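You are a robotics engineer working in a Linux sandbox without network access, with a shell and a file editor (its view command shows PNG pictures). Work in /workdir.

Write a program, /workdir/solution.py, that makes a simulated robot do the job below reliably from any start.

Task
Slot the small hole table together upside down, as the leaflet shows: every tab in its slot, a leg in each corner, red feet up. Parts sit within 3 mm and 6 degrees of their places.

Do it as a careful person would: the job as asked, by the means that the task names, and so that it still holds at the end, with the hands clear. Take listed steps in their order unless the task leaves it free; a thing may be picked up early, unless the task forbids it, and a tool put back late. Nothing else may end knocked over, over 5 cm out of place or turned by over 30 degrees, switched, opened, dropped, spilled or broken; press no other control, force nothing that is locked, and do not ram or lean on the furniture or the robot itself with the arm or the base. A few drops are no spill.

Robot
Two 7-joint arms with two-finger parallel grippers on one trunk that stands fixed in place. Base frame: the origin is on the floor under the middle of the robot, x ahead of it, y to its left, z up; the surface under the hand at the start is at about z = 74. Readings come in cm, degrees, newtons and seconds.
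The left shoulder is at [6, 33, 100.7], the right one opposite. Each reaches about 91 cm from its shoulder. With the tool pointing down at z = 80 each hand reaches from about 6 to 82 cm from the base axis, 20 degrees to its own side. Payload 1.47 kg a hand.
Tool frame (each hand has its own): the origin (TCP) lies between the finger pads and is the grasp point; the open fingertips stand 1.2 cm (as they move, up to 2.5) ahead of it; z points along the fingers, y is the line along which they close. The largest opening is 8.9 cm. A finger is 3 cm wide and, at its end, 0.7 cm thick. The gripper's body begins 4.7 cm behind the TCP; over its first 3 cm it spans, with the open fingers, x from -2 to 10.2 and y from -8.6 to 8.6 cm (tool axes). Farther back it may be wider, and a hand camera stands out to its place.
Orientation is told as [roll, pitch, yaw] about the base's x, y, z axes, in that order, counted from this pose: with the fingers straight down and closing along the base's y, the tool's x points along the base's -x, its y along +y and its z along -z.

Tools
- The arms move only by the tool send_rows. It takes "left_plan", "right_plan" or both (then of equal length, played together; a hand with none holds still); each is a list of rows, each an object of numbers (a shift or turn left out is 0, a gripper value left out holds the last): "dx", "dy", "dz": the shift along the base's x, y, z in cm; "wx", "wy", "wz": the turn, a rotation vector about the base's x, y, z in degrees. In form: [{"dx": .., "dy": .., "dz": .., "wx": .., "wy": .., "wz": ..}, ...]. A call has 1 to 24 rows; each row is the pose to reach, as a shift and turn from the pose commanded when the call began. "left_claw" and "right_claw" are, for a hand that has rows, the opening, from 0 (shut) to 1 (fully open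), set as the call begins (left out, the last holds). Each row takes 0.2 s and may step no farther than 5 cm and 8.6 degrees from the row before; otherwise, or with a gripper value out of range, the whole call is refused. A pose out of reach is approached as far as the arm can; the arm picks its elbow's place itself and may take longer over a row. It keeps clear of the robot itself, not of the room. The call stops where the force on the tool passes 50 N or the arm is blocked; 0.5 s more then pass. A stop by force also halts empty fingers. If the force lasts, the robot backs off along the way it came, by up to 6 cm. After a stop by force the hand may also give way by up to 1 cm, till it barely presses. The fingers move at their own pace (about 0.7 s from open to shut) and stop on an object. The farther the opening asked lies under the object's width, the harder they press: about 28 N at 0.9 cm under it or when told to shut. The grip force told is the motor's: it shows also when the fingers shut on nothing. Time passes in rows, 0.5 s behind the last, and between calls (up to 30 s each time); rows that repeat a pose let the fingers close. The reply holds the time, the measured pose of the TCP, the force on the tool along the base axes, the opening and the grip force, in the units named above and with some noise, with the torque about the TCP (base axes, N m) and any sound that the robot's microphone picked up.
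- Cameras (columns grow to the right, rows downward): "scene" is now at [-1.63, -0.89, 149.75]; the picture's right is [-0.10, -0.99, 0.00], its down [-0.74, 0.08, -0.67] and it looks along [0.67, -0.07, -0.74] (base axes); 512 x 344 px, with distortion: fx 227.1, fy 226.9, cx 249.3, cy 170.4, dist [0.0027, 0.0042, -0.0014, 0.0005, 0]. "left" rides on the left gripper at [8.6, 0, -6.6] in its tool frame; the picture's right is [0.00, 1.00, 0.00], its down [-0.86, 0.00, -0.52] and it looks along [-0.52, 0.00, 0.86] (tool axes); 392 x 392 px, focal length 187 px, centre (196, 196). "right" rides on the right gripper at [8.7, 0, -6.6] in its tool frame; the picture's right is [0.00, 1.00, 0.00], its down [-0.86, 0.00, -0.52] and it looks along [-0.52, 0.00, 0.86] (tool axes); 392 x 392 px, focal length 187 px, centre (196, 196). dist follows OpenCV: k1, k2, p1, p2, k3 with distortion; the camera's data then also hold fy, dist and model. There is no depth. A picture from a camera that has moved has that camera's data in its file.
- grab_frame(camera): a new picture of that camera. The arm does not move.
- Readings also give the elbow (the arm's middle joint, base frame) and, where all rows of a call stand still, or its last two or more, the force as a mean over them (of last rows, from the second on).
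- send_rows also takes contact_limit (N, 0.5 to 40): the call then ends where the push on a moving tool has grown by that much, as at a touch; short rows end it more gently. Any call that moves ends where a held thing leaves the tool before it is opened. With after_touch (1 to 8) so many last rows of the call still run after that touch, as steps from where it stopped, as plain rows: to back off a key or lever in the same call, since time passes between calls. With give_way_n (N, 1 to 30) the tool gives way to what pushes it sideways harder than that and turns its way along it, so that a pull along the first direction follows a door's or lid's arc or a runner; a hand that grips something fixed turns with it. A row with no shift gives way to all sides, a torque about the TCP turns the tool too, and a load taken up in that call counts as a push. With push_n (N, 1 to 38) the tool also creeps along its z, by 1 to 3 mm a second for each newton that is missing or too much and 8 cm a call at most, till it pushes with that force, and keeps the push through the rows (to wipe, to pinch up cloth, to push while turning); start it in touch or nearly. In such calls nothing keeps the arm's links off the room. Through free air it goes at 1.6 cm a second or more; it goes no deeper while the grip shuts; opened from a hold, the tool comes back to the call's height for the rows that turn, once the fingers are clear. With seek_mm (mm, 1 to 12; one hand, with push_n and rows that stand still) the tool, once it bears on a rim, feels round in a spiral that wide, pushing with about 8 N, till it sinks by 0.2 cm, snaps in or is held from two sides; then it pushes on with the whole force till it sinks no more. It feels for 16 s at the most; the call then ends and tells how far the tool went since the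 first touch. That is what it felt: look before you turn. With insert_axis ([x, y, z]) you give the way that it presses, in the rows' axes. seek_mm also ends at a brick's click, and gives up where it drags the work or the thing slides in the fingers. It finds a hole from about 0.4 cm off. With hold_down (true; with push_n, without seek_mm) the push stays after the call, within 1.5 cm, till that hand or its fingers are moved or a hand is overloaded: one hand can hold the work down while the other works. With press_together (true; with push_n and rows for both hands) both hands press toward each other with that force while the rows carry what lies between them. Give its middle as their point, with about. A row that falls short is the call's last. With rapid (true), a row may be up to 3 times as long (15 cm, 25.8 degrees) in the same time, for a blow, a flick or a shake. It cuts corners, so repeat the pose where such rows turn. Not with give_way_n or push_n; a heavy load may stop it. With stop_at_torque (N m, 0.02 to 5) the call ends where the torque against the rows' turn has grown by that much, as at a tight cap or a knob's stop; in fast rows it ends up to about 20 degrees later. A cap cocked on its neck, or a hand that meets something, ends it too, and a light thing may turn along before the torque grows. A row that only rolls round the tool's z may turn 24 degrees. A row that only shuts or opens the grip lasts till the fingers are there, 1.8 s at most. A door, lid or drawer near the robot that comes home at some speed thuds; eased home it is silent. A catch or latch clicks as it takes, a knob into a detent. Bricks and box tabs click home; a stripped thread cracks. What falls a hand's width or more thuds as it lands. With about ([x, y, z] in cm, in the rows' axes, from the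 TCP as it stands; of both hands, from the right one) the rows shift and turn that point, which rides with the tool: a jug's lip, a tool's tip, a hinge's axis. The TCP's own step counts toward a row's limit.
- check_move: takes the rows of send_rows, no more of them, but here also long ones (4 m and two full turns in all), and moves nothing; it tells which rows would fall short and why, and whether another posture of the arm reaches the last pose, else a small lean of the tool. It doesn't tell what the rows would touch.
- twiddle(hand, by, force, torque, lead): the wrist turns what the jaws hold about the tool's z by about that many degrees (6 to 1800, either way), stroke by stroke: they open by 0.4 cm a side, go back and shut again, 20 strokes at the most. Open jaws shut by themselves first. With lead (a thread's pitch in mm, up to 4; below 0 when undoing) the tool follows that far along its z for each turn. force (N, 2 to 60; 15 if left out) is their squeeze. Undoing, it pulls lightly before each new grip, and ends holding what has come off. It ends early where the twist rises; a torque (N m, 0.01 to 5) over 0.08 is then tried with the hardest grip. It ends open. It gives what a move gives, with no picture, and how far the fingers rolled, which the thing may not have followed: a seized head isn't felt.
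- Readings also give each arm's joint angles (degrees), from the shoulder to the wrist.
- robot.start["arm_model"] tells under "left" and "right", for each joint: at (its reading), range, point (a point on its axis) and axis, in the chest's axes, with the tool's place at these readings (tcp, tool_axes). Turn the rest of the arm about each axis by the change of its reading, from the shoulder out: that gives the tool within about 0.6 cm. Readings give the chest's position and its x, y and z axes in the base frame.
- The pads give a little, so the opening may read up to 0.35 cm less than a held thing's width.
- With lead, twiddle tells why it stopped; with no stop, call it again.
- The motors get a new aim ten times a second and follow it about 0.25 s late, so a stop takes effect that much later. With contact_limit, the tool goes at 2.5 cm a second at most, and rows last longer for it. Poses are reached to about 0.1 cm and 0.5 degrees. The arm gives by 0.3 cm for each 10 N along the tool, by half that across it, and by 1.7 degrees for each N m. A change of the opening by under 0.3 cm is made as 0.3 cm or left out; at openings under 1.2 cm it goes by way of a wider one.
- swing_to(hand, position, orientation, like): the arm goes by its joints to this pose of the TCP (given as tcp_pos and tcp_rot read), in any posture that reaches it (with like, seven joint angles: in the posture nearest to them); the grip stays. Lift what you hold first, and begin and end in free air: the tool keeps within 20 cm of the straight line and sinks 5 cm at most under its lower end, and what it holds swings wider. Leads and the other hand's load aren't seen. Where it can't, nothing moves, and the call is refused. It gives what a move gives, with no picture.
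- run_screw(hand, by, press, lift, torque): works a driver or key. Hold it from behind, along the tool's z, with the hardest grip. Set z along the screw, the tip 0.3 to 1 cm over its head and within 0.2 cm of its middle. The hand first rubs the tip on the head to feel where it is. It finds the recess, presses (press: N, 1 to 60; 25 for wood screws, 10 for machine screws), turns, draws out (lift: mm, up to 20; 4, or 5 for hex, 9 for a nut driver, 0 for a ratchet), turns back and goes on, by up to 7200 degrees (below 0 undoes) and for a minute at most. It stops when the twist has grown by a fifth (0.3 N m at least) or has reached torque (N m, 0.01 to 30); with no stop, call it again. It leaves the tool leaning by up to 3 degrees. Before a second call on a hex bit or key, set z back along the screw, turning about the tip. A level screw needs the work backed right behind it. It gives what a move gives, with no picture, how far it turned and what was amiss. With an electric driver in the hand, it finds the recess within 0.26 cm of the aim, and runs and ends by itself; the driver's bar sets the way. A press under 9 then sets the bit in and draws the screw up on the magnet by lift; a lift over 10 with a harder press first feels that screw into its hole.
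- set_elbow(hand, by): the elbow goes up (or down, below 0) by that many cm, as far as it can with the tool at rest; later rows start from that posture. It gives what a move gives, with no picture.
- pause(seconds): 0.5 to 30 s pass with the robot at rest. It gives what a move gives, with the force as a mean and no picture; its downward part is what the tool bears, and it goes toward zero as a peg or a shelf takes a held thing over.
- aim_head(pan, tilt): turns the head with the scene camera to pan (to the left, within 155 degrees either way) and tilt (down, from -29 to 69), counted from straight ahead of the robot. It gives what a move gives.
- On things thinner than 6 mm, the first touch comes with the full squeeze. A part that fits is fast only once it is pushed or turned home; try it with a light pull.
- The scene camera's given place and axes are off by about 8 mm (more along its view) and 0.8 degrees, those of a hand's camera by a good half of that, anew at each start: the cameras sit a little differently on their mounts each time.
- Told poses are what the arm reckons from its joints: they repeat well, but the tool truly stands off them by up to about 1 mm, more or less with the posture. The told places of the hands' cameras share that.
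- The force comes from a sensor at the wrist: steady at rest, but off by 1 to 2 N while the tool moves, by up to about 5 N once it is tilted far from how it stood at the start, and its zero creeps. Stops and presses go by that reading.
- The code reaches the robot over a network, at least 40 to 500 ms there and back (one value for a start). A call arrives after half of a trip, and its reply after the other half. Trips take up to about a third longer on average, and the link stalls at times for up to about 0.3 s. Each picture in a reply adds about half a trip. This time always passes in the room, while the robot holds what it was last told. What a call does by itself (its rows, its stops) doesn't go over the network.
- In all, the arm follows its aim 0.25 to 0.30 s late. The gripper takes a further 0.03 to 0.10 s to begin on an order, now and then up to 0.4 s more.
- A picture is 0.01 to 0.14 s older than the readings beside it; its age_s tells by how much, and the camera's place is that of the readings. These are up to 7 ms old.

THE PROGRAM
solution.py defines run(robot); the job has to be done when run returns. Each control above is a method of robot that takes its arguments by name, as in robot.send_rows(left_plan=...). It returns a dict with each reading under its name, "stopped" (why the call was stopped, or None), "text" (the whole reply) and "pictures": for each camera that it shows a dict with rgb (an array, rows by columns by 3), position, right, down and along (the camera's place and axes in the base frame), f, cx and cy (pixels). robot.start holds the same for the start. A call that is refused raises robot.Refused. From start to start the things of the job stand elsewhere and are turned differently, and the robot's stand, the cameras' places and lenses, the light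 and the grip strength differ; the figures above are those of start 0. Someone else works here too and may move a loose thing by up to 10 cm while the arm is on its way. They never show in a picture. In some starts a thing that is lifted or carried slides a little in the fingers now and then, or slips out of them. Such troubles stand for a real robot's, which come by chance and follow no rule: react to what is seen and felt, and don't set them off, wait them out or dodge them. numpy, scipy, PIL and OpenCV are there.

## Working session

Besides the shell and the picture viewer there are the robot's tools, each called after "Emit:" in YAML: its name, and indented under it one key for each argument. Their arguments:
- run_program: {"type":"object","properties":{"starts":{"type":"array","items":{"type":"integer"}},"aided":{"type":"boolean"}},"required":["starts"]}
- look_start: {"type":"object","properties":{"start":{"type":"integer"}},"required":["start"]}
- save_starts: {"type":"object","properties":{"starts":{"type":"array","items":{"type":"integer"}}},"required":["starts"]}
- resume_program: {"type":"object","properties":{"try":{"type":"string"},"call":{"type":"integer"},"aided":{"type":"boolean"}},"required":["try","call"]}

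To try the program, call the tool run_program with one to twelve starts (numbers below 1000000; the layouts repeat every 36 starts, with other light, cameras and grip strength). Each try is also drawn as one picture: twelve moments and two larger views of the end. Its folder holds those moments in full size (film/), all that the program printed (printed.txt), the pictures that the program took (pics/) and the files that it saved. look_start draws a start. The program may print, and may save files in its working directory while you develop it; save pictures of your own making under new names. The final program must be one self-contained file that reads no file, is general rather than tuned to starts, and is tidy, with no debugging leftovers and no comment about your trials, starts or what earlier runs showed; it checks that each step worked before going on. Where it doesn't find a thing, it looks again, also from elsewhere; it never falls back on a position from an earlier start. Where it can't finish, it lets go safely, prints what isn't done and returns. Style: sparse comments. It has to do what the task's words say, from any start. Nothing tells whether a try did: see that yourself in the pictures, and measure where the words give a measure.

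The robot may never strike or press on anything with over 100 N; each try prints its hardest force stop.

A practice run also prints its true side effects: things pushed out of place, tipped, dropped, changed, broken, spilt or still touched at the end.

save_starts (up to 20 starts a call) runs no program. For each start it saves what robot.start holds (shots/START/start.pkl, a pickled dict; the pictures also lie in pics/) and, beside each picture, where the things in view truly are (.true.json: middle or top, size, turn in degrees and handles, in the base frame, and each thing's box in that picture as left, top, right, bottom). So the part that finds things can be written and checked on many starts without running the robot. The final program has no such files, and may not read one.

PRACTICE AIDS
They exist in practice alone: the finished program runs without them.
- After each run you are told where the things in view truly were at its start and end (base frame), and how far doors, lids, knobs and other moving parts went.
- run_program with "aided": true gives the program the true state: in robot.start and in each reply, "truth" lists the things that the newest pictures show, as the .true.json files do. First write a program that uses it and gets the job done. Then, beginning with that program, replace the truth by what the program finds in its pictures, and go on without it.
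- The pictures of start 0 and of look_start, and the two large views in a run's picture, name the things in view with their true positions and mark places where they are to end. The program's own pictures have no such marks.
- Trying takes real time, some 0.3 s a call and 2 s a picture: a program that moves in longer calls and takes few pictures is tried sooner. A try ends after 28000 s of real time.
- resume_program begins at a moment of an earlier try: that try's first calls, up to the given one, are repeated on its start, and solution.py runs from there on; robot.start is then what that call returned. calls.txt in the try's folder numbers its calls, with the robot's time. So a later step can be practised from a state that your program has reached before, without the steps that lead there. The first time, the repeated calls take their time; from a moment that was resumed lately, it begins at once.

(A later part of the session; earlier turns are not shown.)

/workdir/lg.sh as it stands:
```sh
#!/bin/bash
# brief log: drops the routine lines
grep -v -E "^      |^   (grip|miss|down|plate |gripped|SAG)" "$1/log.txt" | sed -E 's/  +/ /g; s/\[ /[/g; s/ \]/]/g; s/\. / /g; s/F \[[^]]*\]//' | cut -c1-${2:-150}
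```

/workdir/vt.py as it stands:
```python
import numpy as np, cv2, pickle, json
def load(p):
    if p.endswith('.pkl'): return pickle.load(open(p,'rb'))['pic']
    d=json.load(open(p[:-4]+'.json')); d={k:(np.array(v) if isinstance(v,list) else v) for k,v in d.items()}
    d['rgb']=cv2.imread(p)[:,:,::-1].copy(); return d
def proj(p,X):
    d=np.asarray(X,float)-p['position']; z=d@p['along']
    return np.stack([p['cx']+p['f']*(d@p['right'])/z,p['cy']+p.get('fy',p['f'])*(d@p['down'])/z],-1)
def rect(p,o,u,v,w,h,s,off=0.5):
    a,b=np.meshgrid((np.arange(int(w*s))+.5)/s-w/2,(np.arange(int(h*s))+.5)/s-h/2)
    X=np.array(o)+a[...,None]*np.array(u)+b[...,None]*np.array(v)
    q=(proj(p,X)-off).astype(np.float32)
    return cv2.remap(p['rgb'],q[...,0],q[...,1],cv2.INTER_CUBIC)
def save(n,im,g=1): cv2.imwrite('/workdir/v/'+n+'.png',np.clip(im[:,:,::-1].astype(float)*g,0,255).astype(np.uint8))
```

Emit:
run_program:
  starts: [98,41]

```text
start 98: the program ran to its end; ended at 1345 s after 708 calls; force stops 0; side effects: none; picture: runs/030_start98/film.png
truly, at the start (base frame, cm): slotted hole plate middle [67.3, 6.2, 74.3], turned -85.0 degrees; long rib middle [67.0, 32.6, 76.9], turned 0.0 degrees; long apron middle [67.0, 29.2, 76.9], turned 0.0 degrees; long rib middle [67.0, 25.8, 76.9], turned 0.0 degrees; long apron middle [67.0, 22.4, 76.9], turned 0.0 degrees; cross rib middle [67.0, -13.4, 76.9], turned 0.0 degrees; short apron middle [67.0, -16.8, 76.9], turned 0.0 degrees; cross rib middle [67.0, -20.2, 76.9], turned 0.0 degrees; short apron middle [67.0, -23.6, 76.9], turned 0.0 degrees; square tube leg middle [51.7, -9.8, 79.5], turned 164.0 degrees; square tube leg middle [59.5, -31.8, 79.5], turned -22.0 degrees; square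 tube leg middle [49.2, 6.5, 79.5], turned -49.0 degrees; square tube leg middle [49.6, -20.7, 79.5], turned -59.0 degrees; knurled nut middle [57.6, -53.0, 74.8], turned -90.0 degrees; pipe flange middle [65.4, -52.0, 74.9], turned -90.0 degrees; stop peg middle [73.6, -52.5, 77.5], turned -90.0 degrees
truly, at the end (base frame, cm): slotted hole plate middle [62.2, 6.5, 74.3], turned -85.0 degrees; long rib middle [67.2, 7.0, 76.6], turned -85.0 degrees; long apron middle [71.7, 7.4, 76.6], turned -85.0 degrees; long rib middle [57.2, 6.0, 76.6], turned -84.0 degrees; long apron middle [52.7, 5.6, 76.6], turned -85.0 degrees; cross rib middle [62.9, -0.9, 76.6], turned 5.0 degrees; short apron middle [61.0, 18.5, 76.6], turned 5.0 degrees; cross rib middle [61.5, 14.0, 76.6], turned 5.0 degrees; short apron middle [63.3, -5.5, 76.6], turned 5.0 degrees; square tube leg middle [55.9, -3.8, 80.1], turned -174.0 degrees; square tube leg middle [70.2, -2.5, 80.1], turned 5.0 degrees; square tube leg middle [68.5, 16.9, 80.1], turned -84.0 degrees; square tube leg middle [54.0, 15.6, 80.1], turned -85.0 degrees; blue hose middle [53.5, 54.6, 74.5]; knurled nut middle [57.6, -53.0, 74.8], turned -90.0 degrees; knurled nut middle [57.6, -60.0, 74.8], turned -90.0 degrees
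The table is assembled.

start 41: the program ran to its end; ended at 875 s after 561 calls; force stops 0; side effects: none; picture: runs/030_start41/film.png
truly, at the start (base frame, cm): slotted hole plate middle [58.2, 4.4, 74.3], turned -100.0 degrees; long rib middle [62.0, 32.6, 76.9], turned 0.0 degrees; long apron middle [62.0, 29.2, 76.9], turned 0.0 degrees; long rib middle [62.0, 25.8, 76.9], turned 0.0 degrees; long apron middle [62.0, 22.4, 76.9], turned 0.0 degrees; cross rib middle [62.0, -13.4, 76.9], turned 0.0 degrees; short apron middle [62.0, -16.8, 76.9], turned 0.0 degrees; cross rib middle [62.0, -20.2, 76.9], turned 0.0 degrees; short apron middle [62.0, -23.6, 76.9], turned 0.0 degrees; square tube leg middle [54.4, -29.9, 79.5], turned 66.0 degrees; square tube leg middle [64.3, -29.0, 79.5], turned 61.0 degrees; square tube leg middle [44.1, 26.4, 79.5], turned 51.0 degrees; square tube leg middle [48.9, -14.5, 79.5], turned -178.0 degrees
truly, at the end (base frame, cm): slotted hole plate middle [58.2, 4.4, 74.3], turned -100.0 degrees; long rib middle [63.1, 3.6, 76.6], turned -100.0 degrees; long apron middle [67.5, 2.8, 76.6], turned -100.0 degrees; long rib middle [53.3, 5.4, 76.6], turned -100.0 degrees; long apron middle [48.8, 6.2, 76.6], turned -100.0 degrees; cross rib middle [59.5, 11.8, 76.6], turned -10.0 degrees; short apron middle [56.0, -7.7, 76.6], turned -10.0 degrees; cross rib middle [56.8, -3.0, 76.6], turned -10.0 degrees; short apron middle [59.8, -11.3, 75.5], turned -11.0 degrees; square tube leg middle [38.3, -37.7, 79.5], turned -180.0 degrees; square tube leg middle [44.3, -27.5, 79.5], turned 0.0 degrees; square tube leg middle [44.1, 26.4, 79.5], turned 51.0 degrees; square tube leg middle [44.2,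 -19.6, 79.5], turned 180.0 degrees; blue hose middle [48.5, 54.6, 74.5]; knurled nut middle [52.6, -53.0, 74.8], turned -90.0 degrees; knurled nut middle [52.6, -60.0, 74.8], turned -90.0 degrees
Setback: a long rib slipped out of the fingers
Setback: a short apron slipped out of the fingers
Setback: the fingers missed the short apron
Setback: the fingers had no room at a short apron
Setback: the fingers had no room at a short apron
Setback: the fingers had no room at a short apron
Setback: the fingers had no room at a short apron
Not done: 1 x short apron, 4 x leg (dev: repeated the fingers had no room at a short apron).
```

```bash
cd /workdir && ./lg.sh runs/030_start41 170 | grep -v -E "seen \[|review|check|miss \[|grip \[|plate \[" | tail -90
```

```text
mount [-0.04 0.62 -0.16 0.03 -0.13 0.13] [58.19 4.47 74.62 79.57 -0 0.] 0.9611443210930828 6
mount [0.07 0 0.25 0.04 -0.01 0.05] [58.19 4.44 74.63 79.44 -0 0.] 0.9138381201044387 6
long rib [61.98 32.65 79.39 0.09] 0.87 long rib [61.98 25.85 79.39 0.06] 0.80 cross rib [61.99 -13.37 79.39 -0.03] 0.83 cross rib [61.98 -20.17 79.4 -0.05] 0.77 long apro
== call 47
take long rib left [61.98 32.65 79.39 -179.91 -0 0.] grasp [0 0 -0.6 0 25 0.] merit 0.0
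TROUBLE a long rib slipped out of the fingers
 FOUND ('long rib', array([61.31, 32.5 , 80.12, 179 , 6.54, -0.12]), 0.94, 0.88)
== call 73
RESCUE long rib [61.31 32.5 80.12 179 6.54 -0.12]
park at [52.19 42.44 79 180 -0 0.]
take long rib left [61.31 32.5 80.12 179 6.54 -0.12] grasp [0 0 -0.6 0 25 0.] merit -0.3
== call 92
take long rib left [62.02 25.86 79.41 -179.94 -0 -0.19] grasp [0 0 -0.6 0 25 0.] merit 0.0
 FITTED long rib
 CHECK long rib True 0.69 0
== call 128
take long rib left [52.19 42.44 79 180 -0 0.] grasp [0 0 -0.6 0 25 0.] merit 0.0
 FITTED long rib
 CHECK long rib True 0.7 0
== call 164
take cross rib left [61.99 -13.37 79.39 179.97 -0 0.] grasp [0 0 -0.6 0 25 0.] merit 0.0
 RETRY
 FITTED cross rib
 CHECK cross rib True 0.78 0
== call 235
park at [44.19 -27.56 85 90 -0 0.]
take leg right [64.18 -28.94 85 152.03 -0 0.] grasp [0 0 -1.4 0 15 0.] merit 0.0
== call 253
take cross rib right [61.98 -20.17 79.4 179.95 -0 0.] grasp [0 0 -0.6 0 25 0.] merit 0.0
 FITTED cross rib
 CHECK cross rib True 0.78 0
== call 293
take long apron left [62.01 22.46 79.43 -179.92 -0 -0.15] grasp [0 0 -0.6 0 25 0.] merit 0.0
 FITTED long apron
 CHECK long apron True 0.76 0
== call 335
take long apron left [62 29.25 79.41 -179.93 0 0.03] grasp [0 0 -0.6 0 25 0.] merit 0.0
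 FITTED long apron
 CHECK long apron True 0.61 0
== call 374
park at [44.19 -19.56 85 90 -0 0.]
take leg left [48.96 -14.46 84.97 92.33 -0 0.] grasp [0 0 -1.4 0 15 0.] merit 0.0
== call 390
take short apron right [61.98 -16.77 79.4 179.93 -0 0.] grasp [0 0 -0.6 0 25 0.] merit 0.0
 FITTED short apron
 CHECK short apron True 0.51 0
== call 430
park at [38.19 -37.56 85 -90 -0 0.]
take leg right [54.32 -29.87 85 155.01 -0 0.] grasp [0 0 -1.4 0 15 0.] merit 0.0
== call 447
take short apron right [61.97 -23.56 79.4 179.94 -0 0.] grasp [0 0 -0.6 0 25 0.] merit -0.3
TROUBLE a short apron slipped out of the fingers
 CHECK short apron False 0.12 0
 FOUND None
 FOUND ('short apron', array([60.18, -8.55, 78.58, -10.47, 0.11, -25.28]), 0.67, 0.26)
== call 486
RESCUE short apron [60.18 -8.55 78.58 -10.47 0.11 -25.28]
park at [56.19 42.44 79 180 -0 0.]
take short apron left [60.18 -8.55 78.58 169.53 -0.11 25.28] grasp [3 0.17 -0.64 -11.15 22.52 -27.23] merit -3.2
TROUBLE the fingers missed the short apron
 CHECK short apron True 0.71 -8
 FOUND ('short apron', array([59.4 , -13.56, 76.57, 168.53, -2.12, -64.2]), 0.66, 0.55)
== call 508
RESCUE short apron [59.4 -13.56 76.57 168.53 -2.12 -64.2]
TROUBLE the fingers had no room at a short apron
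== call 520
RESCUE short apron [59.35 -13.53 76.6 168.63 -2.34 -64.13]
TROUBLE the fingers had no room at a short apron
== call 532
RESCUE short apron [59.35 -13.53 76.6 168.63 -2.34 -64.13]
TROUBLE the fingers had no room at a short apron
== call 544
RESCUE short apron [59.35 -13.53 76.6 168.63 -2.34 -64.13]
TROUBLE the fingers had no room at a short apron
== call 556
RESCUE short apron [59.35 -13.53 76.6 168.63 -2.34 -64.13]
GAVE UP dev: repeated the fingers had no room at a short apron
```

View /workdir/runs/030_start41/film.png

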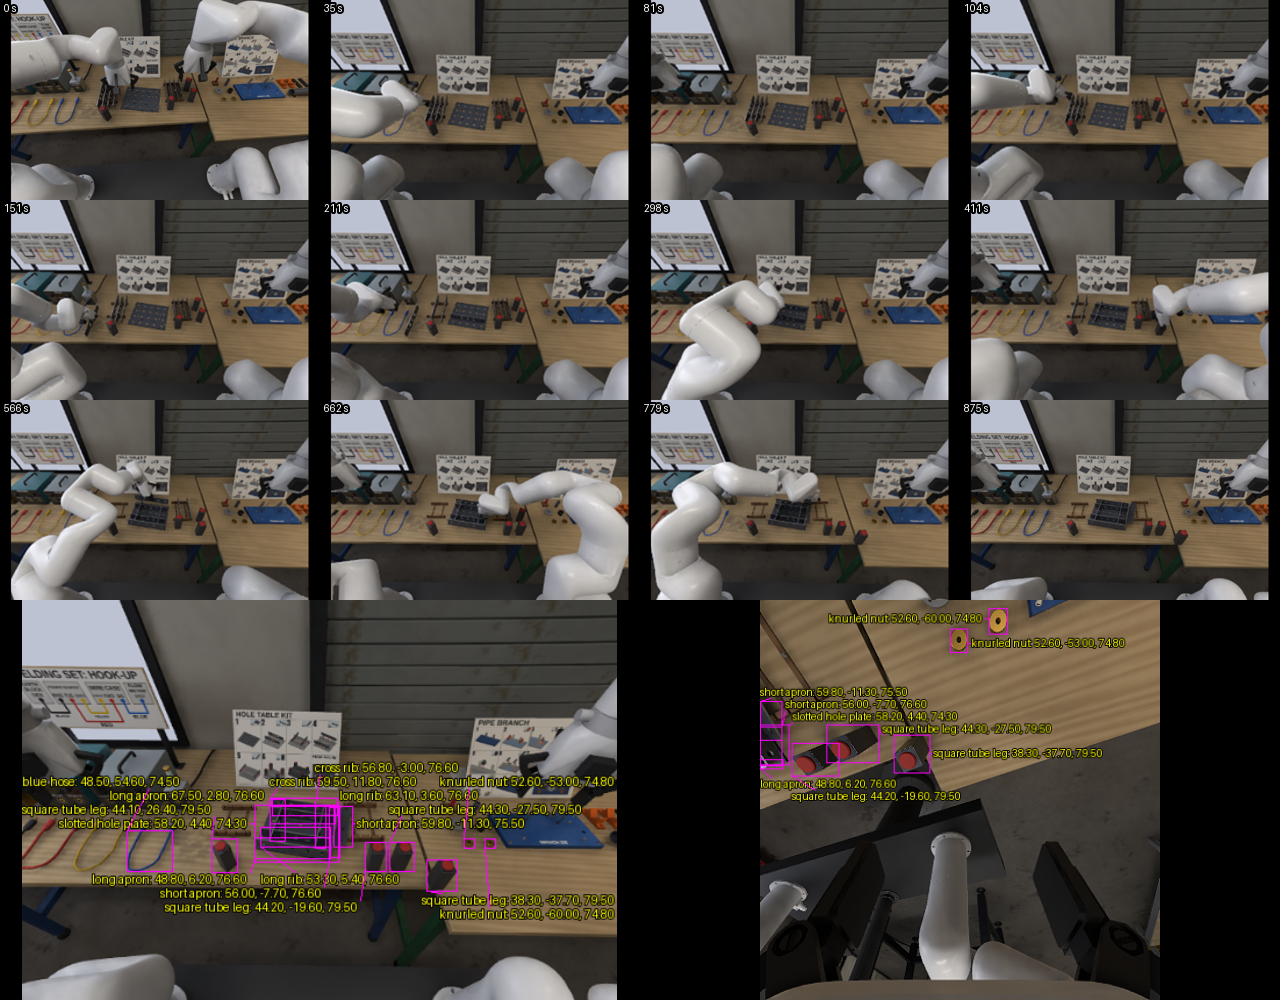

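```bash
cd /workdir && cat src/30_scene.py
```

```text
# ---------------------------------------------------------------- what stands where

TABLE_TOP = box(frame(z=TABLE), (20, 130), (-120, 120), (-5, 0))


class Scene:
    """What is known of the kit and the table, and the plans that follow from it."""

    def __init__(self, hands):
        self.hands = hands
        self.plate = None
        self.fitted = []
        self.loose = []
        self.missing = []
        self.crooked = []
        self.walls = []
        self.slots = []
        self.furniture = [TABLE_TOP]
        self.area = self.room = None

    def assembly(self):
        return [self.plate] + [seat.on(self.plate.pose) for seat in self.fitted]

    def parts(self):
        return (self.assembly() if self.plate else []) + self.loose

    def obstacles(self, *but):
        return [part.box for part in self.parts()
                if not any(part.kind == other.kind and distance(part.pose, other.pose) < 0.8 for other in but)]

    def rack_boxes(self):
        boxes = []
        for slot in self.slots:
            bar, foot = 6 if 'long' in slot.kind else 7.75, shifted(slot.pose, z=-RACK_TOP)
            boxes += [box(foot, (x - 0.6, x + 0.6), (-1.7, 1.7), (0, 2.3)) for x in (-bar, bar)]
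            boxes.append(box(foot, (-bar, bar), (-1.7, 1.7), (0, 0.5)))
        return boxes

    def loose_legs(self, but=None):
        return [part for part in self.loose if part.kind == 'leg' and part.upright and part is not but]

    def open_seats(self, kind):
        return [seat for seat in SEATS if seat.kind == kind and seat not in self.fitted]

    def due(self):
        """The kind of part that the leaflet's present step takes."""
        return next((kind for kind in STEPS if self.open_seats(kind)), None)

    def astray(self, part):
        over_plate = box(self.plate.pose, *((-half, half) for half in PLATE_HALF), (0, 15))
        return not part.upright or clearance([part.box], [over_plate]) < 0

    def map_table(self, views):
        """Maps the bare table, and takes what stands behind the plate for a wall."""
        self.area = Area.around(self.plate.pose, 50, 0.5)
        self.room = self.area.bare_table(views, self.obstacles() + self.rack_boxes())
        x, y = self.plate.pose[:2, 3]
        for side in np.arange(y - 20, y + 21, 4):
            ahead = np.c_[np.arange(x + 14, x + 46), np.full(32, side)]
            for foot in ahead[~self.on_table(ahead)][:1]:
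                self.walls.append(box(frame(*foot, TABLE, tilt=15), (1, 6), (-2, 2), (0, 25)))
        self.furniture = [TABLE_TOP] + self.rack_boxes() + self.walls

    def on_table(self, points):
        filled = cv2.morphologyEx((self.room > 0).astype(np.float32), cv2.MORPH_CLOSE, np.ones((11, 11)))
        return self.area.value(filled, points) > 0.5

    def room_for(self, part, hand_pose, opening):
        """The loose legs in the way of the hand at that pose, or None if something else is."""
        legs, gripper = self.loose_legs(part), carried(hand_pose, gripper_boxes(opening))
        if clearance(gripper, self.obstacles(part, *legs) + self.furniture) < 0.2:
            return None
        return [leg for leg in legs if distance(leg.pose, hand_pose) < 35 and clearance(gripper, [leg.box]) < 0.6]

    def ways_to_hold(self, part, grasps=None):
        """Plans, as yet without an end, for taking a part; the best come first."""
        ways = []
        grasps = grasps or fitting_grasps(part.kind)
        for hand, pose, grasp in itertools.product(self.hands, alike(part.kind, part.pose), grasps):
            ease = hand.ease(pose @ grasp.pose)
            blocking = self.room_for(part, pose @ grasp.pose, grasp.opening) if ease > -np.inf else None
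            if blocking is not None:
                ways.append(Plan(ease - grasp.cost - 3 * len(blocking), part, hand, pose, grasp, None, blocking))
        return sorted(ways, key=lambda way: -way.merit)

    def best_plan(self, ways, target, check_room=True):
        """The best of the ways that also bring the part to target, or None."""
        plans = [way._replace(merit=way.merit + way.hand.ease(end @ way.grasp.hold), end=end)
                 for way in ways for end in alike(way.part.kind, target)]
        best = None
        for plan in sorted(plans, key=lambda plan: -plan.merit):
            if plan.merit <= (best.merit if best else -np.inf):
                break
            blocking = self.room_for(plan.part, plan.end @ plan.grasp.hold, plan.grasp.opening) if check_room else []
            if blocking is not None and (best is None or plan.merit - 3 * len(blocking) > best.merit):
                best = plan._replace(merit=plan.merit - 3 * len(blocking), blocking=plan.blocking + blocking)
        return best

    def pairing(self, ways, seats, plate_pose, check_room=True):
        """Shares out parts, given by their ways to hold, among seats: a merit, and seats with plans."""
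        plans = [[self.best_plan(options, plate_pose @ seat.pose, check_room) for seat in seats] for options in ways]
        merits = np.array([[max(plan.merit, NO_PLAN + 1) if plan else NO_PLAN for plan in row] for row in plans])
        pairs = list(zip(*linear_sum_assignment(merits, maximize=True)))
        return sum(merits[pair] for pair in pairs), [(seats[j], plans[i][j]) for i, j in pairs]

    def corridor(self, goal):
        """The plate's boxes on its way to a goal."""
        shift = (goal - self.plate.pose)[:2, 3]
        return [Part('plate', shifted(self.plate.pose, *share * shift)).box for share in np.linspace(0.2, 1, 5)]

    def working_place(self):
        """Where the plate should lie for the arms to reach all its open seats."""
        ways = {kind: [self.ways_to_hold(part) for part in self.loose if part.kind == kind] for kind in STRIPS}
        leg_holds = [[pose @ grasp.hold for pose in alike('leg', seat.pose) for grasp in fitting_grasps('leg')[::2]]
                     for seat in self.open_seats('leg')]

        def merit(pose):
            if not any(ways.values()):
                return sum(max([NO_PLAN] + [hand.ease(pose @ hold) for hand in self.hands for hold in holds])
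                           for holds in leg_holds)
            return sum(self.pairing(options, self.open_seats(kind), pose, False)[0]
                       for kind, options in ways.items() if options)

        start, legs = self.plate.pose, self.loose_legs()
        fixed = self.rack_boxes() + [part.box for part in self.loose if part.kind != 'leg']
        best, best_merit = start, merit(start) + 3
        snug = min(0.6, clearance([self.plate.box], fixed) - 0.05)
        inner = [(i * (PLATE_HALF[0] - 2), j * (PLATE_HALF[1] - 2), 0) for i in (-1, 0, 1) for j in (-1, 0, 1)]
        for x, y in itertools.product(range(-24, 7, 2), np.arange(-12, 12.1, 1.5)):
            goal, effort = shifted(start, x, y), 0.15 * np.hypot(x, y)
            if -effort < best_merit:
                continue
            corridor = self.corridor(goal)
            bare = min(self.area.value(self.room, apply(step, inner)).min() for step in corridor)
            if bare < 1 or clearance(corridor, fixed) < snug:
                continue
            value = merit(goal) - effort - sum(clearance(corridor, [leg.box]) < 2 for leg in legs)
            if value > best_merit:
                best, best_merit = goal, value
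        return best

    def free_spots(self, part, roll, keep_clear):
        """Poses, with their merits, in which a part so rolled rests on the bare table."""
        shape = Part(part.kind, frame(roll=roll)).box
        reach = np.abs(shape[:3, :3]) @ shape[3, :3]
        resting = frame(*(0, 0, TABLE + reach[2]) - shape[:3, 3], roll=roll)
        corners = [(i * max(reach[0] - 2, 0), j * max(reach[1] - 2, 0), 0) for i in (-1, 0, 1) for j in (-1, 1)]
        others = self.obstacles(part) + self.furniture[1:] + list(keep_clear)
        points = self.area.points[::4, ::4][self.room[::4, ::4] > 4]
        spots = []
        for point, yaw in itertools.product(points, range(0, 360 if roll else 90 if part.kind == 'leg' else 180, 45)):
            place = frame(*point, 0, yaw)
            bare = self.area.value(self.room, apply(place, corners)).min()
            gap = clearance([Part(part.kind, place @ resting).box], others) if bare > 4 else 0
            if gap > 1.5:
                tight = (bare < 5) + (gap < 2.5)
                merit = min(gap, 7) + min(bare, 8) / 2 - 3 * tight - np.linalg.norm(point - part.centre[:2]) / 12
                spots.append((merit, place @ resting))
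        return sorted(spots, key=lambda spot: -spot[0])

    def prospect(self, part, pose):
        """How well a part could be dealt with from another pose."""
        resting, part.pose = part.pose, pose
        if part.upright:
            plans = [self.pairing([self.ways_to_hold(part)], self.open_seats(part.kind), self.plate.pose)[1][0][1]]
        elif part.kind == 'leg':
            plans = self.ways_to_hold(part, [grasp for grasp in rescue_grasps('leg') if grasp.pose[2, 2] > 0.6])
        else:
            plans = self.ways_to_hold(Part(part.kind, pose @ frame(roll=90 - angles(pose)[2] % 180)), edge_grasps(part.kind))
        part.pose = resting
        return plans[0].merit if plans and plans[0] else -np.inf

    def parking_plan(self, ways, roll=0, keep_clear=(), look_ahead=True):
        """A plan to set a part on the bare table, standing or rolled onto its side, or None."""
        ways = [way for way in ways if not way.blocking
                and any((end @ way.grasp.hold)[2, 2] > 0.2 for end in alike(way.part.kind, frame(roll=roll)))][:40]
        best, best_merit = None, -np.inf
        for merit, pose in self.free_spots(ways[0].part, roll, keep_clear)[:1500] if ways else ():
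            if merit + ways[0].merit <= best_merit:
                break
            plan = self.best_plan(ways, pose)
            if plan is None or plan.blocking:
                continue
            merit += plan.merit
            if look_ahead and merit > best_merit:
                merit += self.prospect(plan.part, pose)
            if merit > best_merit:
                best, best_merit = plan, merit
        return best

    def handover_plan(self, way):
        """A plan by which the other hand takes a strip, held by its edges in that way, by its faces; or None."""
        kind, giver = way.part.kind, way.hand
        taker = next(hand for hand in self.hands if hand is not giver)
        fingers = gripper_boxes(way.grasp.opening)
        takings = []
        for turn, x, tilt in itertools.product((0, 180), np.arange(-7, 7.1, 0.5), (0, 15, 30)):
            hold = frame(x, 0, -0.6, tilt=tilt)
            grasp = Grasp(hold, hold, STRIP_THICK, 2.2, abs(x) / 2 + abs(tilt - 15) / 30)
            if clearance(carried(frame(yaw=turn) @ hold, gripper_boxes(2.2)), carried(way.grasp.hold, fingers)) > 1.3:
                takings.append((turn, grasp))
        takings = sorted(takings, key=lambda taking: taking[1].cost)[:12]
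        obstacles, best = self.obstacles(way.part) + self.furniture, None
        for x, y, z, yaw, roll in itertools.product((44, 52), (0, -8, 8), (12, 20), range(0, 360, 15), (-45, 45)):
            pose = frame(x, y, TABLE + z, yaw, roll=roll)
            giving = pose @ way.grasp.hold
            ease = giver.ease(giving) - z / 20 - abs(y) / 20
            for turn, grasp in takings if ease > -np.inf else ():
                taking = pose @ frame(yaw=turn) @ grasp.hold
                apart = giver.outward * (giving - taking)[1, 2]
                merit = ease + taker.ease(taking) - grasp.cost + 2 * apart
                if apart > 0.6 and merit > (best.merit if best else -np.inf) and clearance(
                        np.vstack([carried(giving, fingers), carried(taking, fingers)]), obstacles) > 2:
                    best = Plan(merit, Part(kind, pose), taker, pose @ frame(yaw=turn), grasp, None, [])
        return best
```

```bash
cd /workdir && cat pic.sh mont.py; ./pic.sh 030_start41 470 510; ./lg.sh runs/030_start41 200 | awk '/== call 447/,/== call 520/' | cut -c1-200 | head -90
```

```text
#!/bin/bash
# pic.sh run fromcall tocall : pictures taken in that range of calls
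ls runs/$1/pics | grep png | grep -v '^000' | sort -n > /tmp/pics.txt
awk -v a=$2 -v b=$3 -v r=$1 'NR==FNR{p[NR]=$1; next} /grab_frame/{n++; if($1>=a&&$1<=b) printf "runs/%s/pics/%s ", r, p[n]}' /tmp/pics.txt runs/$1/calls.txt; echo
import sys,glob,cv2,numpy as np
def mont(files,cols,scale,name='a',gain=1.2):
    ims=[cv2.imread(f) if isinstance(f,str) else f for f in files]
    h,w=max(i.shape[0] for i in ims),min(i.shape[1] for i in ims)
    ims=[cv2.copyMakeBorder(cv2.resize(i,(w,int(i.shape[0]*w/i.shape[1])),interpolation=cv2.INTER_AREA),0,h-int(i.shape[0]*w/i.shape[1]),0,0,0) for i in ims]
    while len(ims)%cols: ims.append(np.zeros_like(ims[0]))
    m=np.vstack([np.hstack(ims[i:i+cols]) for i in range(0,len(ims),cols)])
    cv2.imwrite(f'/workdir/v/{name}.png',np.clip(cv2.resize(m,None,fx=scale,fy=scale,interpolation=cv2.INTER_AREA if scale<1 else cv2.INTER_CUBIC)*float(gain),0,255).astype(np.uint8))
if __name__=='__main__': mont(sys.argv[3:],int(sys.argv[1]),float(sys.argv[2]))
runs/030_start41/pics/521_left.png runs/030_start41/pics/523_left.png runs/030_start41/pics/525_left.png runs/030_start41/pics/528_right.png runs/030_start41/pics/530_right.png runs/030_start41/pics/532_right.png runs/030_start41/pics/534_right.png runs/030_start41/pics/536_right.png runs/030_start41/pics/542_left.png runs/030_start41/pics/545_left.png runs/030_start41/pics/551_right.png runs/030_start41/pics/553_right.png runs/030_start41/pics/555_right.png runs/030_start41/pics/557_right.png runs/030_start41/pics/559_right.png 
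== call 447
take short apron right [61.97 -23.56 79.4 179.94 -0 0.] grasp [0 0 -0.6 0 25 0.] merit -0.3
 seen [-0.02 0.03 0 -0.03 -0 -0.05] 0.7 93
 seen [0.01 0.01 0 -0.03 -0 -0.] 0.85 53
 seen [-0.01 0.02 0 -0.02 -0 -0.] 0.85 40
TROUBLE a short apron slipped out of the fingers
 check long rib True 0.63 0
 check long rib True 0.65 0
 check cross rib True 0.75 0
 check cross rib True 0.68 0
 check long apron True 0.77 0
 check long apron True 0.59 0
 CHECK short apron False 0.12 0
 check short apron True 0.56 1
 FOUND None
 review leg [0.15 -0.1 -0.01 0.59 -0 0.] 0.81 126
 review leg [-0 -0.04 -0.06 -0.45 -0 0.] 0.77 207
 FOUND ('short apron', array([60.18, -8.55, 78.58, -10.47, 0.11, -25.28]), 0.67, 0.26)
== call 486
RESCUE short apron [60.18 -8.55 78.58 -10.47 0.11 -25.28]
park at [56.19 42.44 79 180 -0 0.]
take short apron left [60.18 -8.55 78.58 169.53 -0.11 25.28] grasp [3 0.17 -0.64 -11.15 22.52 -27.23] merit -3.2
 seen [0 -0.06 0.04 0.13 0.14 -0.03] 0.82 105
 seen [0.01 -0.01 0.02 -0.03 -0.03 0.04] 0.81 97
TROUBLE the fingers missed the short apron
 check long rib True 0.67 0
 check long rib True 0.67 0
 check cross rib True 0.68 0
 check cross rib True 0.62 0
 check long apron True 0.68 0
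 check long apron True 0.56 0
 CHECK short apron True 0.71 -8
 review leg [-0.04 -0 -0.02 -0.23 -0 0.] 0.82 147
 review short apron [0.03 0.24 0.41 -0.06 -0.23 -14.22] 0.34 180
 FOUND ('short apron', array([59.4 , -13.56, 76.57, 168.53, -2.12, -64.2]), 0.66, 0.55)
== call 508
RESCUE short apron [59.4 -13.56 76.57 168.53 -2.12 -64.2]
TROUBLE the fingers had no room at a short apron
 review leg [-0.03 0.04 -0.01 -0.04 -0 0.] 0.76 100
 review leg [0.01 0.06 0.02 -0.54 -0 0.] 0.69 174
 review short apron [0.06 -0.03 -0 -0.15 -0.19 0.08] 0.59 250
== call 520
```

```bash
cd /workdir && P=runs/030_start41/pics; python3 mont.py 4 0.9 $P/528_right.png $P/530_right.png $P/532_right.png $P/542_left.png $P/545_left.png $P/551_right.png $P/553_right.png $P/555_right.png; grep -E "gripped|met" runs/030_start41/log.txt | tail -3; cat src/00_head.py | sed -n 1,269p
```

```text
   gripped 0.2 [ 62.01 -23.63  78.86 180.    25.1    0.  ] F [1.3 0.1 0. ] T [-0.07 -0.08 -0.01] w 0.4 
   gripped -2.2 [ 57.25  -8.18  78.22 169.7   25.2    0.  ] F [-2.   2.6  1.9] T [ 0.11 -0.24 -0.04] w 1.23 
   gripped -2.2 [ 57.25  -8.18  78.22 169.7   25.2    0.  ] F [-2.   2.6  1.9] T [ 0.11 -0.24 -0.04] w 1.23 
"""Slots the small hole table together upside down: ribs, aprons, then legs.

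Lengths are in cm, angles in degrees. Poses are 4x4 matrices in the base frame.
A hand's frame has z toward the wrist and x away from its camera; a part's
frame lies in the middle of its top, with z up and x along its length.
"""
import collections
import itertools

import cv2
import numpy as np
from scipy import fft
from scipy.ndimage import map_coordinates
from scipy.optimize import linear_sum_assignment
from scipy.spatial.transform import Rotation

TABLE = 74.0
PLATE_HALF = (12.8, 10.3)
PLATE_THICK = 0.6
PLATE_TOP = TABLE + PLATE_THICK
STRIP_THICK, STRIP_BODY, TAB = 0.4, 4.5, 0.5
RACK_TOP = 5.4
LEG_SIDE, LEG_BODY, FOOT_RADIUS, FOOT = 4.0, 10.4, 1.6, 0.6

# Half length, tab middle and half length, hole radius and middles, notch middle and edge.
STRIPS = {
    'long rib': (11.75, 4.0, 1.2, 1.18, (-4, 0, 4), 7.5, 'top'),
    'cross rib': (9.25, 2.4, 1.0, 1.18, (0,), 5.0, 'bottom'),
    'long apron': (12.2, 8.2, 1.2, 0.78, (-10, -5, 0, 5, 10), None, None),
    'short apron': (9.25, 5.6, 1.0, 0.78, (-7.5, -2.5, 2.5, 7.5), None, None),
}

# The leaflet's steps in order: each part's places on the plate as x, y, yaw.
STEPS = {
    'long rib': [(0, 5.0, 0), (0, -5.0, 0)],
    'cross rib': [(7.5, 0, 90), (-7.5, 0, 90)],
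    'long apron': [(0, 9.52, 0), (0, -9.52, 0)],
    'short apron': [(12.02, 0, 90), (-12.02, 0, 90)],
    'leg': [(x, y, 0) for x in (9.76, -9.76) for y in (7.26, -7.26)],
}


# ---------------------------------------------------------------- geometry

def frame(x=0.0, y=0.0, z=0.0, yaw=0.0, tilt=0.0, roll=0.0):
    (ca, cb, cc), (sa, sb, sc) = (f(np.radians([yaw, tilt, roll])) for f in (np.cos, np.sin))
    return np.array([[ca * cb, ca * sb * sc - sa * cc, ca * sb * cc + sa * sc, x],
                     [sa * cb, sa * sb * sc + ca * cc, sa * sb * cc - ca * sc, y],
                     [-sb, cb * sc, cb * cc, z],
                     [0, 0, 0, 1]])


def angles(pose):
    """Yaw, tilt and roll, as frame takes them."""
    return np.degrees([np.arctan2(pose[1, 0], pose[0, 0]), -np.arcsin(np.clip(pose[2, 0], -1, 1)),
                       np.arctan2(pose[2, 1], pose[2, 2])])


def heading(pose):
    return angles(pose)[0]


def wrap(angle, period=360):
    return (angle + period / 2) % period - period / 2


def inverse(pose):
    out = np.eye(4)
    out[:3, :3] = pose[:3, :3].T
    out[:3, 3] = -pose[:3, 3] @ pose[:3, :3]
    return out


def apply(pose, points):
    return np.asarray(points, float) @ pose[:3, :3].T + pose[:3, 3]


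def shifted(pose, x=0.0, y=0.0, z=0.0):
    return frame(x, y, z) @ pose


def at_least(pose, height):
    return shifted(pose, z=max(0, height - pose[2, 3]))


def turn_between(a, b):
    """Rotation vector, about the base's axes, that takes pose a to pose b."""
    return Rotation.from_matrix(b[:3, :3] @ a[:3, :3].T).as_rotvec(degrees=True)


def distance(a, b):
    return np.linalg.norm(a[:3, 3] - b[:3, 3])


def box(pose, xs, ys, zs):
    """A box as its centre's pose, with its half sizes in the last row."""
    low, high = np.sort([xs, ys, zs]).T
    out = pose @ frame(*(low + high) / 2)
    out[3, :3] = (high - low) / 2
    return out


def grown(b, margin):
    out = b.copy()
    out[3, :3] += margin
    return out


def carried(pose, boxes):
    """Boxes given in the frame of pose, in the base frame."""
    out = np.array(boxes, float)
    out[:, :3] = pose[:3, :3] @ out[:, :3]
    out[:, :3, 3] += pose[:3, 3]
    return out


def clearance(first, second):
    """Least gap between two sets of boxes, by separating axes; below 0 where they overlap."""
    if not len(first) or not len(second):
        return np.inf
    a, b = (np.array(side, float) for side in (first, second))
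    # Pairs whose upright bounding boxes lie far apart need no closer look.
    extent_a, extent_b = ((np.abs(side[:, :3, :3]) @ side[:, 3, :3, None])[..., 0] for side in (a, b))
    rough = (np.abs(a[:, None, :3, 3] - b[:, :3, 3]) - extent_a[:, None] - extent_b).max(2)
    i, j = np.nonzero(rough <= max(3, rough.min()))
    a, b = a[i], b[j]
    sides_a, sides_b = (side[:, :3, :3].transpose(0, 2, 1) for side in (a, b))
    crossed = np.cross(sides_a[:, :, None], sides_b[:, None]).reshape(-1, 9, 3)
    axes = np.concatenate([sides_a, sides_b, crossed], 1)
    length = np.linalg.norm(axes, axis=2)
    gaps = np.abs(axes @ (a - b)[:, :3, 3:])
    for side in (a, b):
        gaps -= np.abs(axes @ side[:, :3, :3]) @ side[:, 3, :3, None]
    return np.where(length > 1e-3, gaps[..., 0] / np.maximum(length, 1e-3), -np.inf).max(1).min()


def hidden(eye, points, boxes):
    """Which points have a box between them and the eye."""
    out = np.zeros(len(points), bool)
    for b in boxes:
        start = (eye - b[:3, 3]) @ b[:3, :3]
        ray = (points - eye) @ b[:3, :3] + 1e-9
        near, far = (-b[3, :3] - start) / ray, (b[3, :3] - start) / ray
        enter, leave = np.minimum(near, far).max(1), np.maximum(near, far).min(1)
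        out |= (enter < leave) & (enter < 0.995) & (enter > 0)
    return out


# ---------------------------------------------------------------- shapes

def line(a, b, spacing=0.6):
    """Samples along a flat outline that has its material on the left: x, y and direction."""
    a, b = np.array(a, float), np.array(b, float)
    length = np.linalg.norm(b - a)
    count = max(1, round(length / spacing) - 1)
    share = np.arange(1, count + 1)[:, None] / (count + 1)
    return np.c_[a + share * (b - a), np.tile((b - a) / length, (count, 1))]


def path(*corners):
    return np.vstack([line(a, b) for a, b in zip(corners, corners[1:])])


def rectangle(x, y, half_x, half_y, hole=False):
    corners = [(x + i * half_x, y + j * half_y) for i, j in ((-1, -1), (1, -1), (1, 1), (-1, 1), (-1, -1))]
    return path(*corners[::-1 if hole else 1])


def circle(x, y, radius, hole=False, count=12):
    angle = np.arange(count) * 2 * np.pi / count
    sense = -1 if hole else 1
    return np.c_[x + radius * np.cos(angle), y + radius * np.sin(angle),
                 -sense * np.sin(angle), sense * np.cos(angle)]


def extrude(outline, face, depth, shown=(1, 0, 1)):
    """Edge samples of an outline on a face: point, direction, the normals of face and wall, the
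    wall's depth, and whether the edge shows when the eye sees the face, the wall, or both."""
    count = len(outline)
    flat = np.zeros((count, 1))
    along = np.c_[outline[:, 2:], flat] @ face[:3, :3].T
    normal = np.tile(face[:3, 2], (count, 1))
    return np.c_[apply(face, np.c_[outline[:, :2], flat]), along, normal, np.cross(along, normal),
                 flat + depth, flat, flat + shown]


def plate_edges():
    cuts = [circle(x, y, 0.78, True) for x in (-10, -5, 0, 5, 10) for y in (-7.5, -2.5, 2.5, 7.5)]
    for kind, (_, tab, half, *_) in STRIPS.items():
        for (x, y, yaw), side in itertools.product(STEPS[kind], (-tab, tab)):
            cuts.append(rectangle(x, side, 0.23, half, True) if yaw else rectangle(side, y, half, 0.23, True))
    return extrude(np.vstack(cuts + [rectangle(0, 0, *PLATE_HALF)]), frame(), PLATE_THICK)


def strip_edges(kind):
    end, tab, half, radius, holes, notch, edge = STRIPS[kind]
    low, middle, gap = -STRIP_BODY, -STRIP_BODY / 2, 0.25
    top, bottom = [(end, 0), (0, 0)], [(0, low), (tab - half, low), (tab - half, low - TAB),
                                       (tab + half, low - TAB), (tab + half, low), (end, low)]
    if edge == 'top':
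        top[1:1] = [(notch + gap, 0), (notch + gap, middle), (notch - gap, middle), (notch - gap, 0)]
    if edge == 'bottom':
        bottom[-1:-1] = [(notch - gap, low), (notch - gap, middle), (notch + gap, middle), (notch + gap, low)]
    right = path(*bottom, *top)
    outline = np.vstack([right, right * [-1, 1, 1, -1]])
    cuts = np.vstack([circle(x, middle, radius, True) for x in holes])
    faces = [frame(yaw=yaw) @ frame(y=-STRIP_THICK / 2, roll=90) for yaw in (0, 180)]
    ends = np.vstack([line((x, -np.sign(x) * 0.2), (x, np.sign(x) * 0.2), 0.1) for x in (end, -end)])
    return np.vstack([extrude(ends, frame(), 0)] + [extrude(cuts, face, STRIP_THICK) for face in faces]
                     + [extrude(outline, face, STRIP_THICK, (1, 1, 1)) for face in faces])


def leg_edges():
    half, contour = LEG_SIDE / 2 - 0.085, (1, 1, 0)
    side = path((-half, -LEG_BODY), (half, -LEG_BODY), (half, 0), (-half, 0))
    faces = [frame(yaw=yaw) @ frame(y=-half, z=-FOOT, roll=90) for yaw in (0, 90, 180, 270)]
    foot = circle(0, 0, FOOT_RADIUS, count=20)
    return np.vstack([extrude(foot, frame(z=-0.1), 0, (1, 0, 0)), extrude(foot, frame(z=-FOOT), 0, (0, 1, 1))]
                     + [extrude(side, face, LEG_SIDE, contour) for face in faces])


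EDGES = {'plate': plate_edges(), 'leg': leg_edges(), **{kind: strip_edges(kind) for kind in STRIPS}}


class Part:
    def __init__(self, kind, pose):
        self.kind, self.pose = kind, pose

    @property
    def box(self):
        if self.kind == 'plate':
            (x, y), depth = PLATE_HALF, PLATE_THICK
        elif self.kind == 'leg':
            x, y, depth = LEG_SIDE / 2, LEG_SIDE / 2, LEG_BODY + FOOT
        else:
            x, y, depth = STRIPS[self.kind][0], STRIP_THICK / 2, STRIP_BODY + TAB
        return box(self.pose, (-x, x), (-y, y), (-depth, 0))

    @property
    def centre(self):
        return self.box[:3, 3]

    @property
    def upright(self):
        return self.pose[2, 2] > 0.98 and abs(self.pose[2, 0]) < 0.02

    def on(self, base):
        """The part in the frame in which base, its own frame so far, is given."""
        return Part(self.kind, base @ self.pose)


SEATS = [Part(kind, frame(x, y, LEG_BODY + FOOT if kind == 'leg' else STRIP_BODY, yaw))
         for kind, places in STEPS.items() for x, y, yaw in places]


def fingertip(opening):
    return np.interp(opening, (0, 4.3, 7.3, 8.9), (2.44, 2.2, 1.75, 1.23))


def gripper_boxes(opening):
    half, tip, here = opening / 2, -fingertip(opening), frame()
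    wide = 6 + 0.3 * opening
    camera = box(here, (-10.2, -3.8), (-4.5, 4.5), (4.7, 9))
    boxes = [camera, box(here, (-2.2, 2.2), (-wide, wide), (4.7, 9)), box(here, (-3.8, 0), (-6, 6), (5.2, 9)),
             box(here, (-4.5, 4.5), (-6.5, 6.5), (8, 30))]
    for side, (thick, start, end) in itertools.product((-1, 1), ((1.2, 0, 4), (1.8, 4, 5.3), (2.6, 5.3, 7.2))):
        boxes.append(box(here, (-1.5, 1.5), (side * half, side * (half + thick)), (tip + start, tip + end)))
    return np.array(boxes)
```

View /workdir/v/a.png

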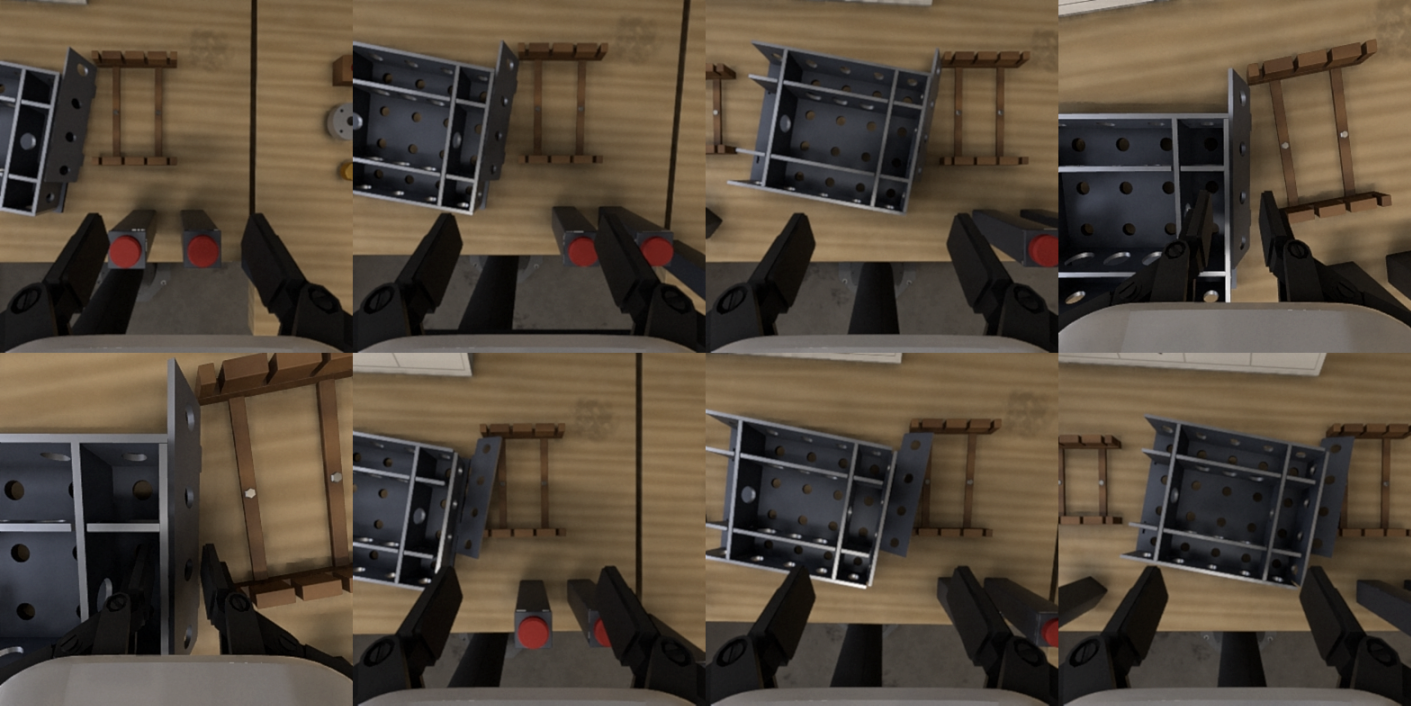

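```bash
cd /workdir && which gcc cc g++ clang tcc; python3 -c "import numba" 2>&1 | tail -1; cat lib.py; grep -h dragged runs/03*/log.txt runs/025*/log.txt | head -5; grep -h "down" runs/030_start98/log.txt | head -3; ls runs | tail -30
```

```text
ModuleNotFoundError: No module named 'numba'
import glob,json,pickle,time,os,sys
for f in sorted(glob.glob('/workdir/src/[0-3]*.py')): exec(compile(open(f).read(),f,'exec'))
np.set_printoptions(precision=2,suppress=True,linewidth=200)
from vt import load,save
CAM=frame(-8.6,0,6.6)@np.array([[0,.856,.517,0],[1,0,0,0],[0,.517,-.856,0],[0,0,0,1]])
def handview(f,mount=None,opening=8.9):
    v=View(load(f),mount)
    if 'scene' not in f: v.blockers=list(carried(v.told@inverse(CAM),gripper_boxes(opening)))[1:]
    return v
def draw(view,parts,blockers=(),k=2,gain=1.3):
    im=cv2.resize(np.clip(view.rgb*gain,0,255).astype(np.uint8),None,fx=k,fy=k,interpolation=cv2.INTER_CUBIC)
    for p in parts:
        s=Sight(view,p,[b for b in blockers if not np.allclose(b,p.box)]); t=inverse(view.pose)@p.pose; s.locate(t,1.5)
        px=view.pixels(apply(t,s.edges[:,:3])); ok=s.found.copy(); ok[s.found]=np.abs(s.misses(t))<.6
        for q,o in zip(px,ok): cv2.circle(im,tuple(int(round(((c+.5)*k-.5)*4)) for c in q),3,(0,255,0) if o else (255,0,255),-1,cv2.LINE_AA,2)
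    return im
def show(p): return np.r_[p[:3,3],angles(p)]
def unslim(d):
    v=View.__new__(View); v.__dict__.update(d); v.rgb=v.rgb.astype(np.float32); v.directions=directions(v.rgb); return v
def pk(f): return pickle.load(open(f,'rb'))
def log(*a): print(*a)
def keep(*a): pass
def slim(v): return None
class FakeRobot:
    def __init__(s,n=0): s.start=pk(f'/workdir/shots/{n}/start.pkl')
def layout(n):
    th={}
    for c in ['scene','left','right']:
        for t in json.load(open(f'/workdir/shots/{n}/pics/000_{c}.true.json'))['things']: th[(t['name'],tuple(t['centre']))]=t
    J=Job(FakeRobot(n))
    for (nm,c),t in th.items():
        if 'hole plate' in nm: J.plate=Part('plate',frame(c[0],c[1],74.6,t['yaw']))
        elif 'tube leg' in nm: J.loose.append(Part('leg',frame(c[0],c[1],85,t['yaw'])))
        elif nm in STRIPS: J.loose.append(Part(nm,frame(c[0],c[1],79.4,t['yaw']))); J.slots.append(J.loose[-1])
    rx=J.slots[0].pose[0,3]; yc=min(p.pose[1,3] for p in J.slots if p.kind=='long apron')-17.4
    J.area=Area.around(J.plate.pose,50,.5); P=J.area.points
    J.room=np.clip(np.minimum(np.minimum(P[...,0]-(rx-25),rx+18-P[...,0]),np.minimum(P[...,1]-(yc-45),yc+36-P[...,1])),0,99)
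    J.furniture=[TABLE_TOP]+J.rack_boxes()
    return J
def stash(*a): pass
def checkpoint(*a): pass

def state(f):
    src=open('/workdir/devtail.py').read(); exec(src[src.index('def restore'):src.index('def make_job')],globals())
    return restore(FakeRobot(),f)
def topmap(J,marks=(),k=7):
    im=np.clip(J.room*20,0,160).astype(np.uint8); im=cv2.resize(im,None,fx=k*J.area.cell,fy=k*J.area.cell,interpolation=cv2.INTER_NEAREST); im=np.dstack([im]*3)
    o=J.area.points[0,0]
    def poly(b,c):
        pts=np.array([b[:3,3]+b[:3,:3]@(np.array(s)*b[3,:3]) for s in itertools.product((-1,1),repeat=3)])[:,:2]
        cv2.polylines(im,[cv2.convexHull(np.rint((pts-o)*k).astype(np.int32))],True,c,1)
    for b in J.furniture[1:]: poly(b,(255,255,0))
    for b in J.obstacles(): poly(b,(0,255,0))
    for b in marks: poly(b,(255,0,0))
    return np.ascontiguousarray(im.transpose(1,0,2)[::-1,::-1])
   dragged [57.16  6.09 78.53 95.   25.   -0.6 ] F [3.8 0.7 0.5] T [ 0.17 -0.15  0.08] w 0.4 
   dragged [56.28  7.38 78.49 95.6  24.7  -0.6 ] F [4.4 5.1 1.2] T [ 0.03 -0.18  0.32] w 0.41 
   dragged [57.06  6.07 78.6  94.8  24.6  -0.7 ] F [4.9 1.4 0.2] T [ 0.09 -0.15  0.05] w 0.4 
   down [ 49.39  40.04  83.52 134.9   14.7   -0.1 ] F [-0.1 -0.3 -3.1] T [ 0.03 -0.03  0.01] w 4.0 stopped in row 6 (left hand): the force on the tool changed by as much as was asked; the commanded pose now li
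   down [ 47.37 -31.9   83.58  89.9   15.    -0.5 ] F [-0.5 -0.7 -2. ] T [ 0.13 -0.07  0.01] w 4.0 stopped in row 6 (right hand): the force on the tool changed by as much as was asked; the commanded pose now l
   down [63.54  5.93 79.03 95.   24.7   0.2 ] F [ 0.4 -0.6 -2.3] T [0.03 0.   0.01] w 0.4 stopped in row 24 (left hand): the force on the tool changed by as much as was asked; the commanded pose now l
019_start2
019_start41
020_start0
020_start15
021_start14
021_start2
021_start23
021_start24
021_start30
021_start7
022_start15
022_start40
022_start41
022_start62
023_start40
024_start40
025_start40
025_start41
025_start62
025_start75
025_start77
025_start83
025_start84
025_start98
026_start75
027_start75
028_start75
029_start75
030_start41
030_start98which: no gcc in (/usr/local/sbin:/usr/local/bin:/usr/sbin:/usr/bin:/sbin:/bin)
which: no cc in (/usr/local/sbin:/usr/local/bin:/usr/sbin:/usr/bin:/sbin:/bin)
which: no g++ in (/usr/local/sbin:/usr/local/bin:/usr/sbin:/usr/bin:/sbin:/bin)
which: no clang in (/usr/local/sbin:/usr/local/bin:/usr/sbin:/usr/bin:/sbin:/bin)
which: no tcc in (/usr/local/sbin:/usr/local/bin:/usr/sbin:/usr/bin:/sbin:/bin)
```

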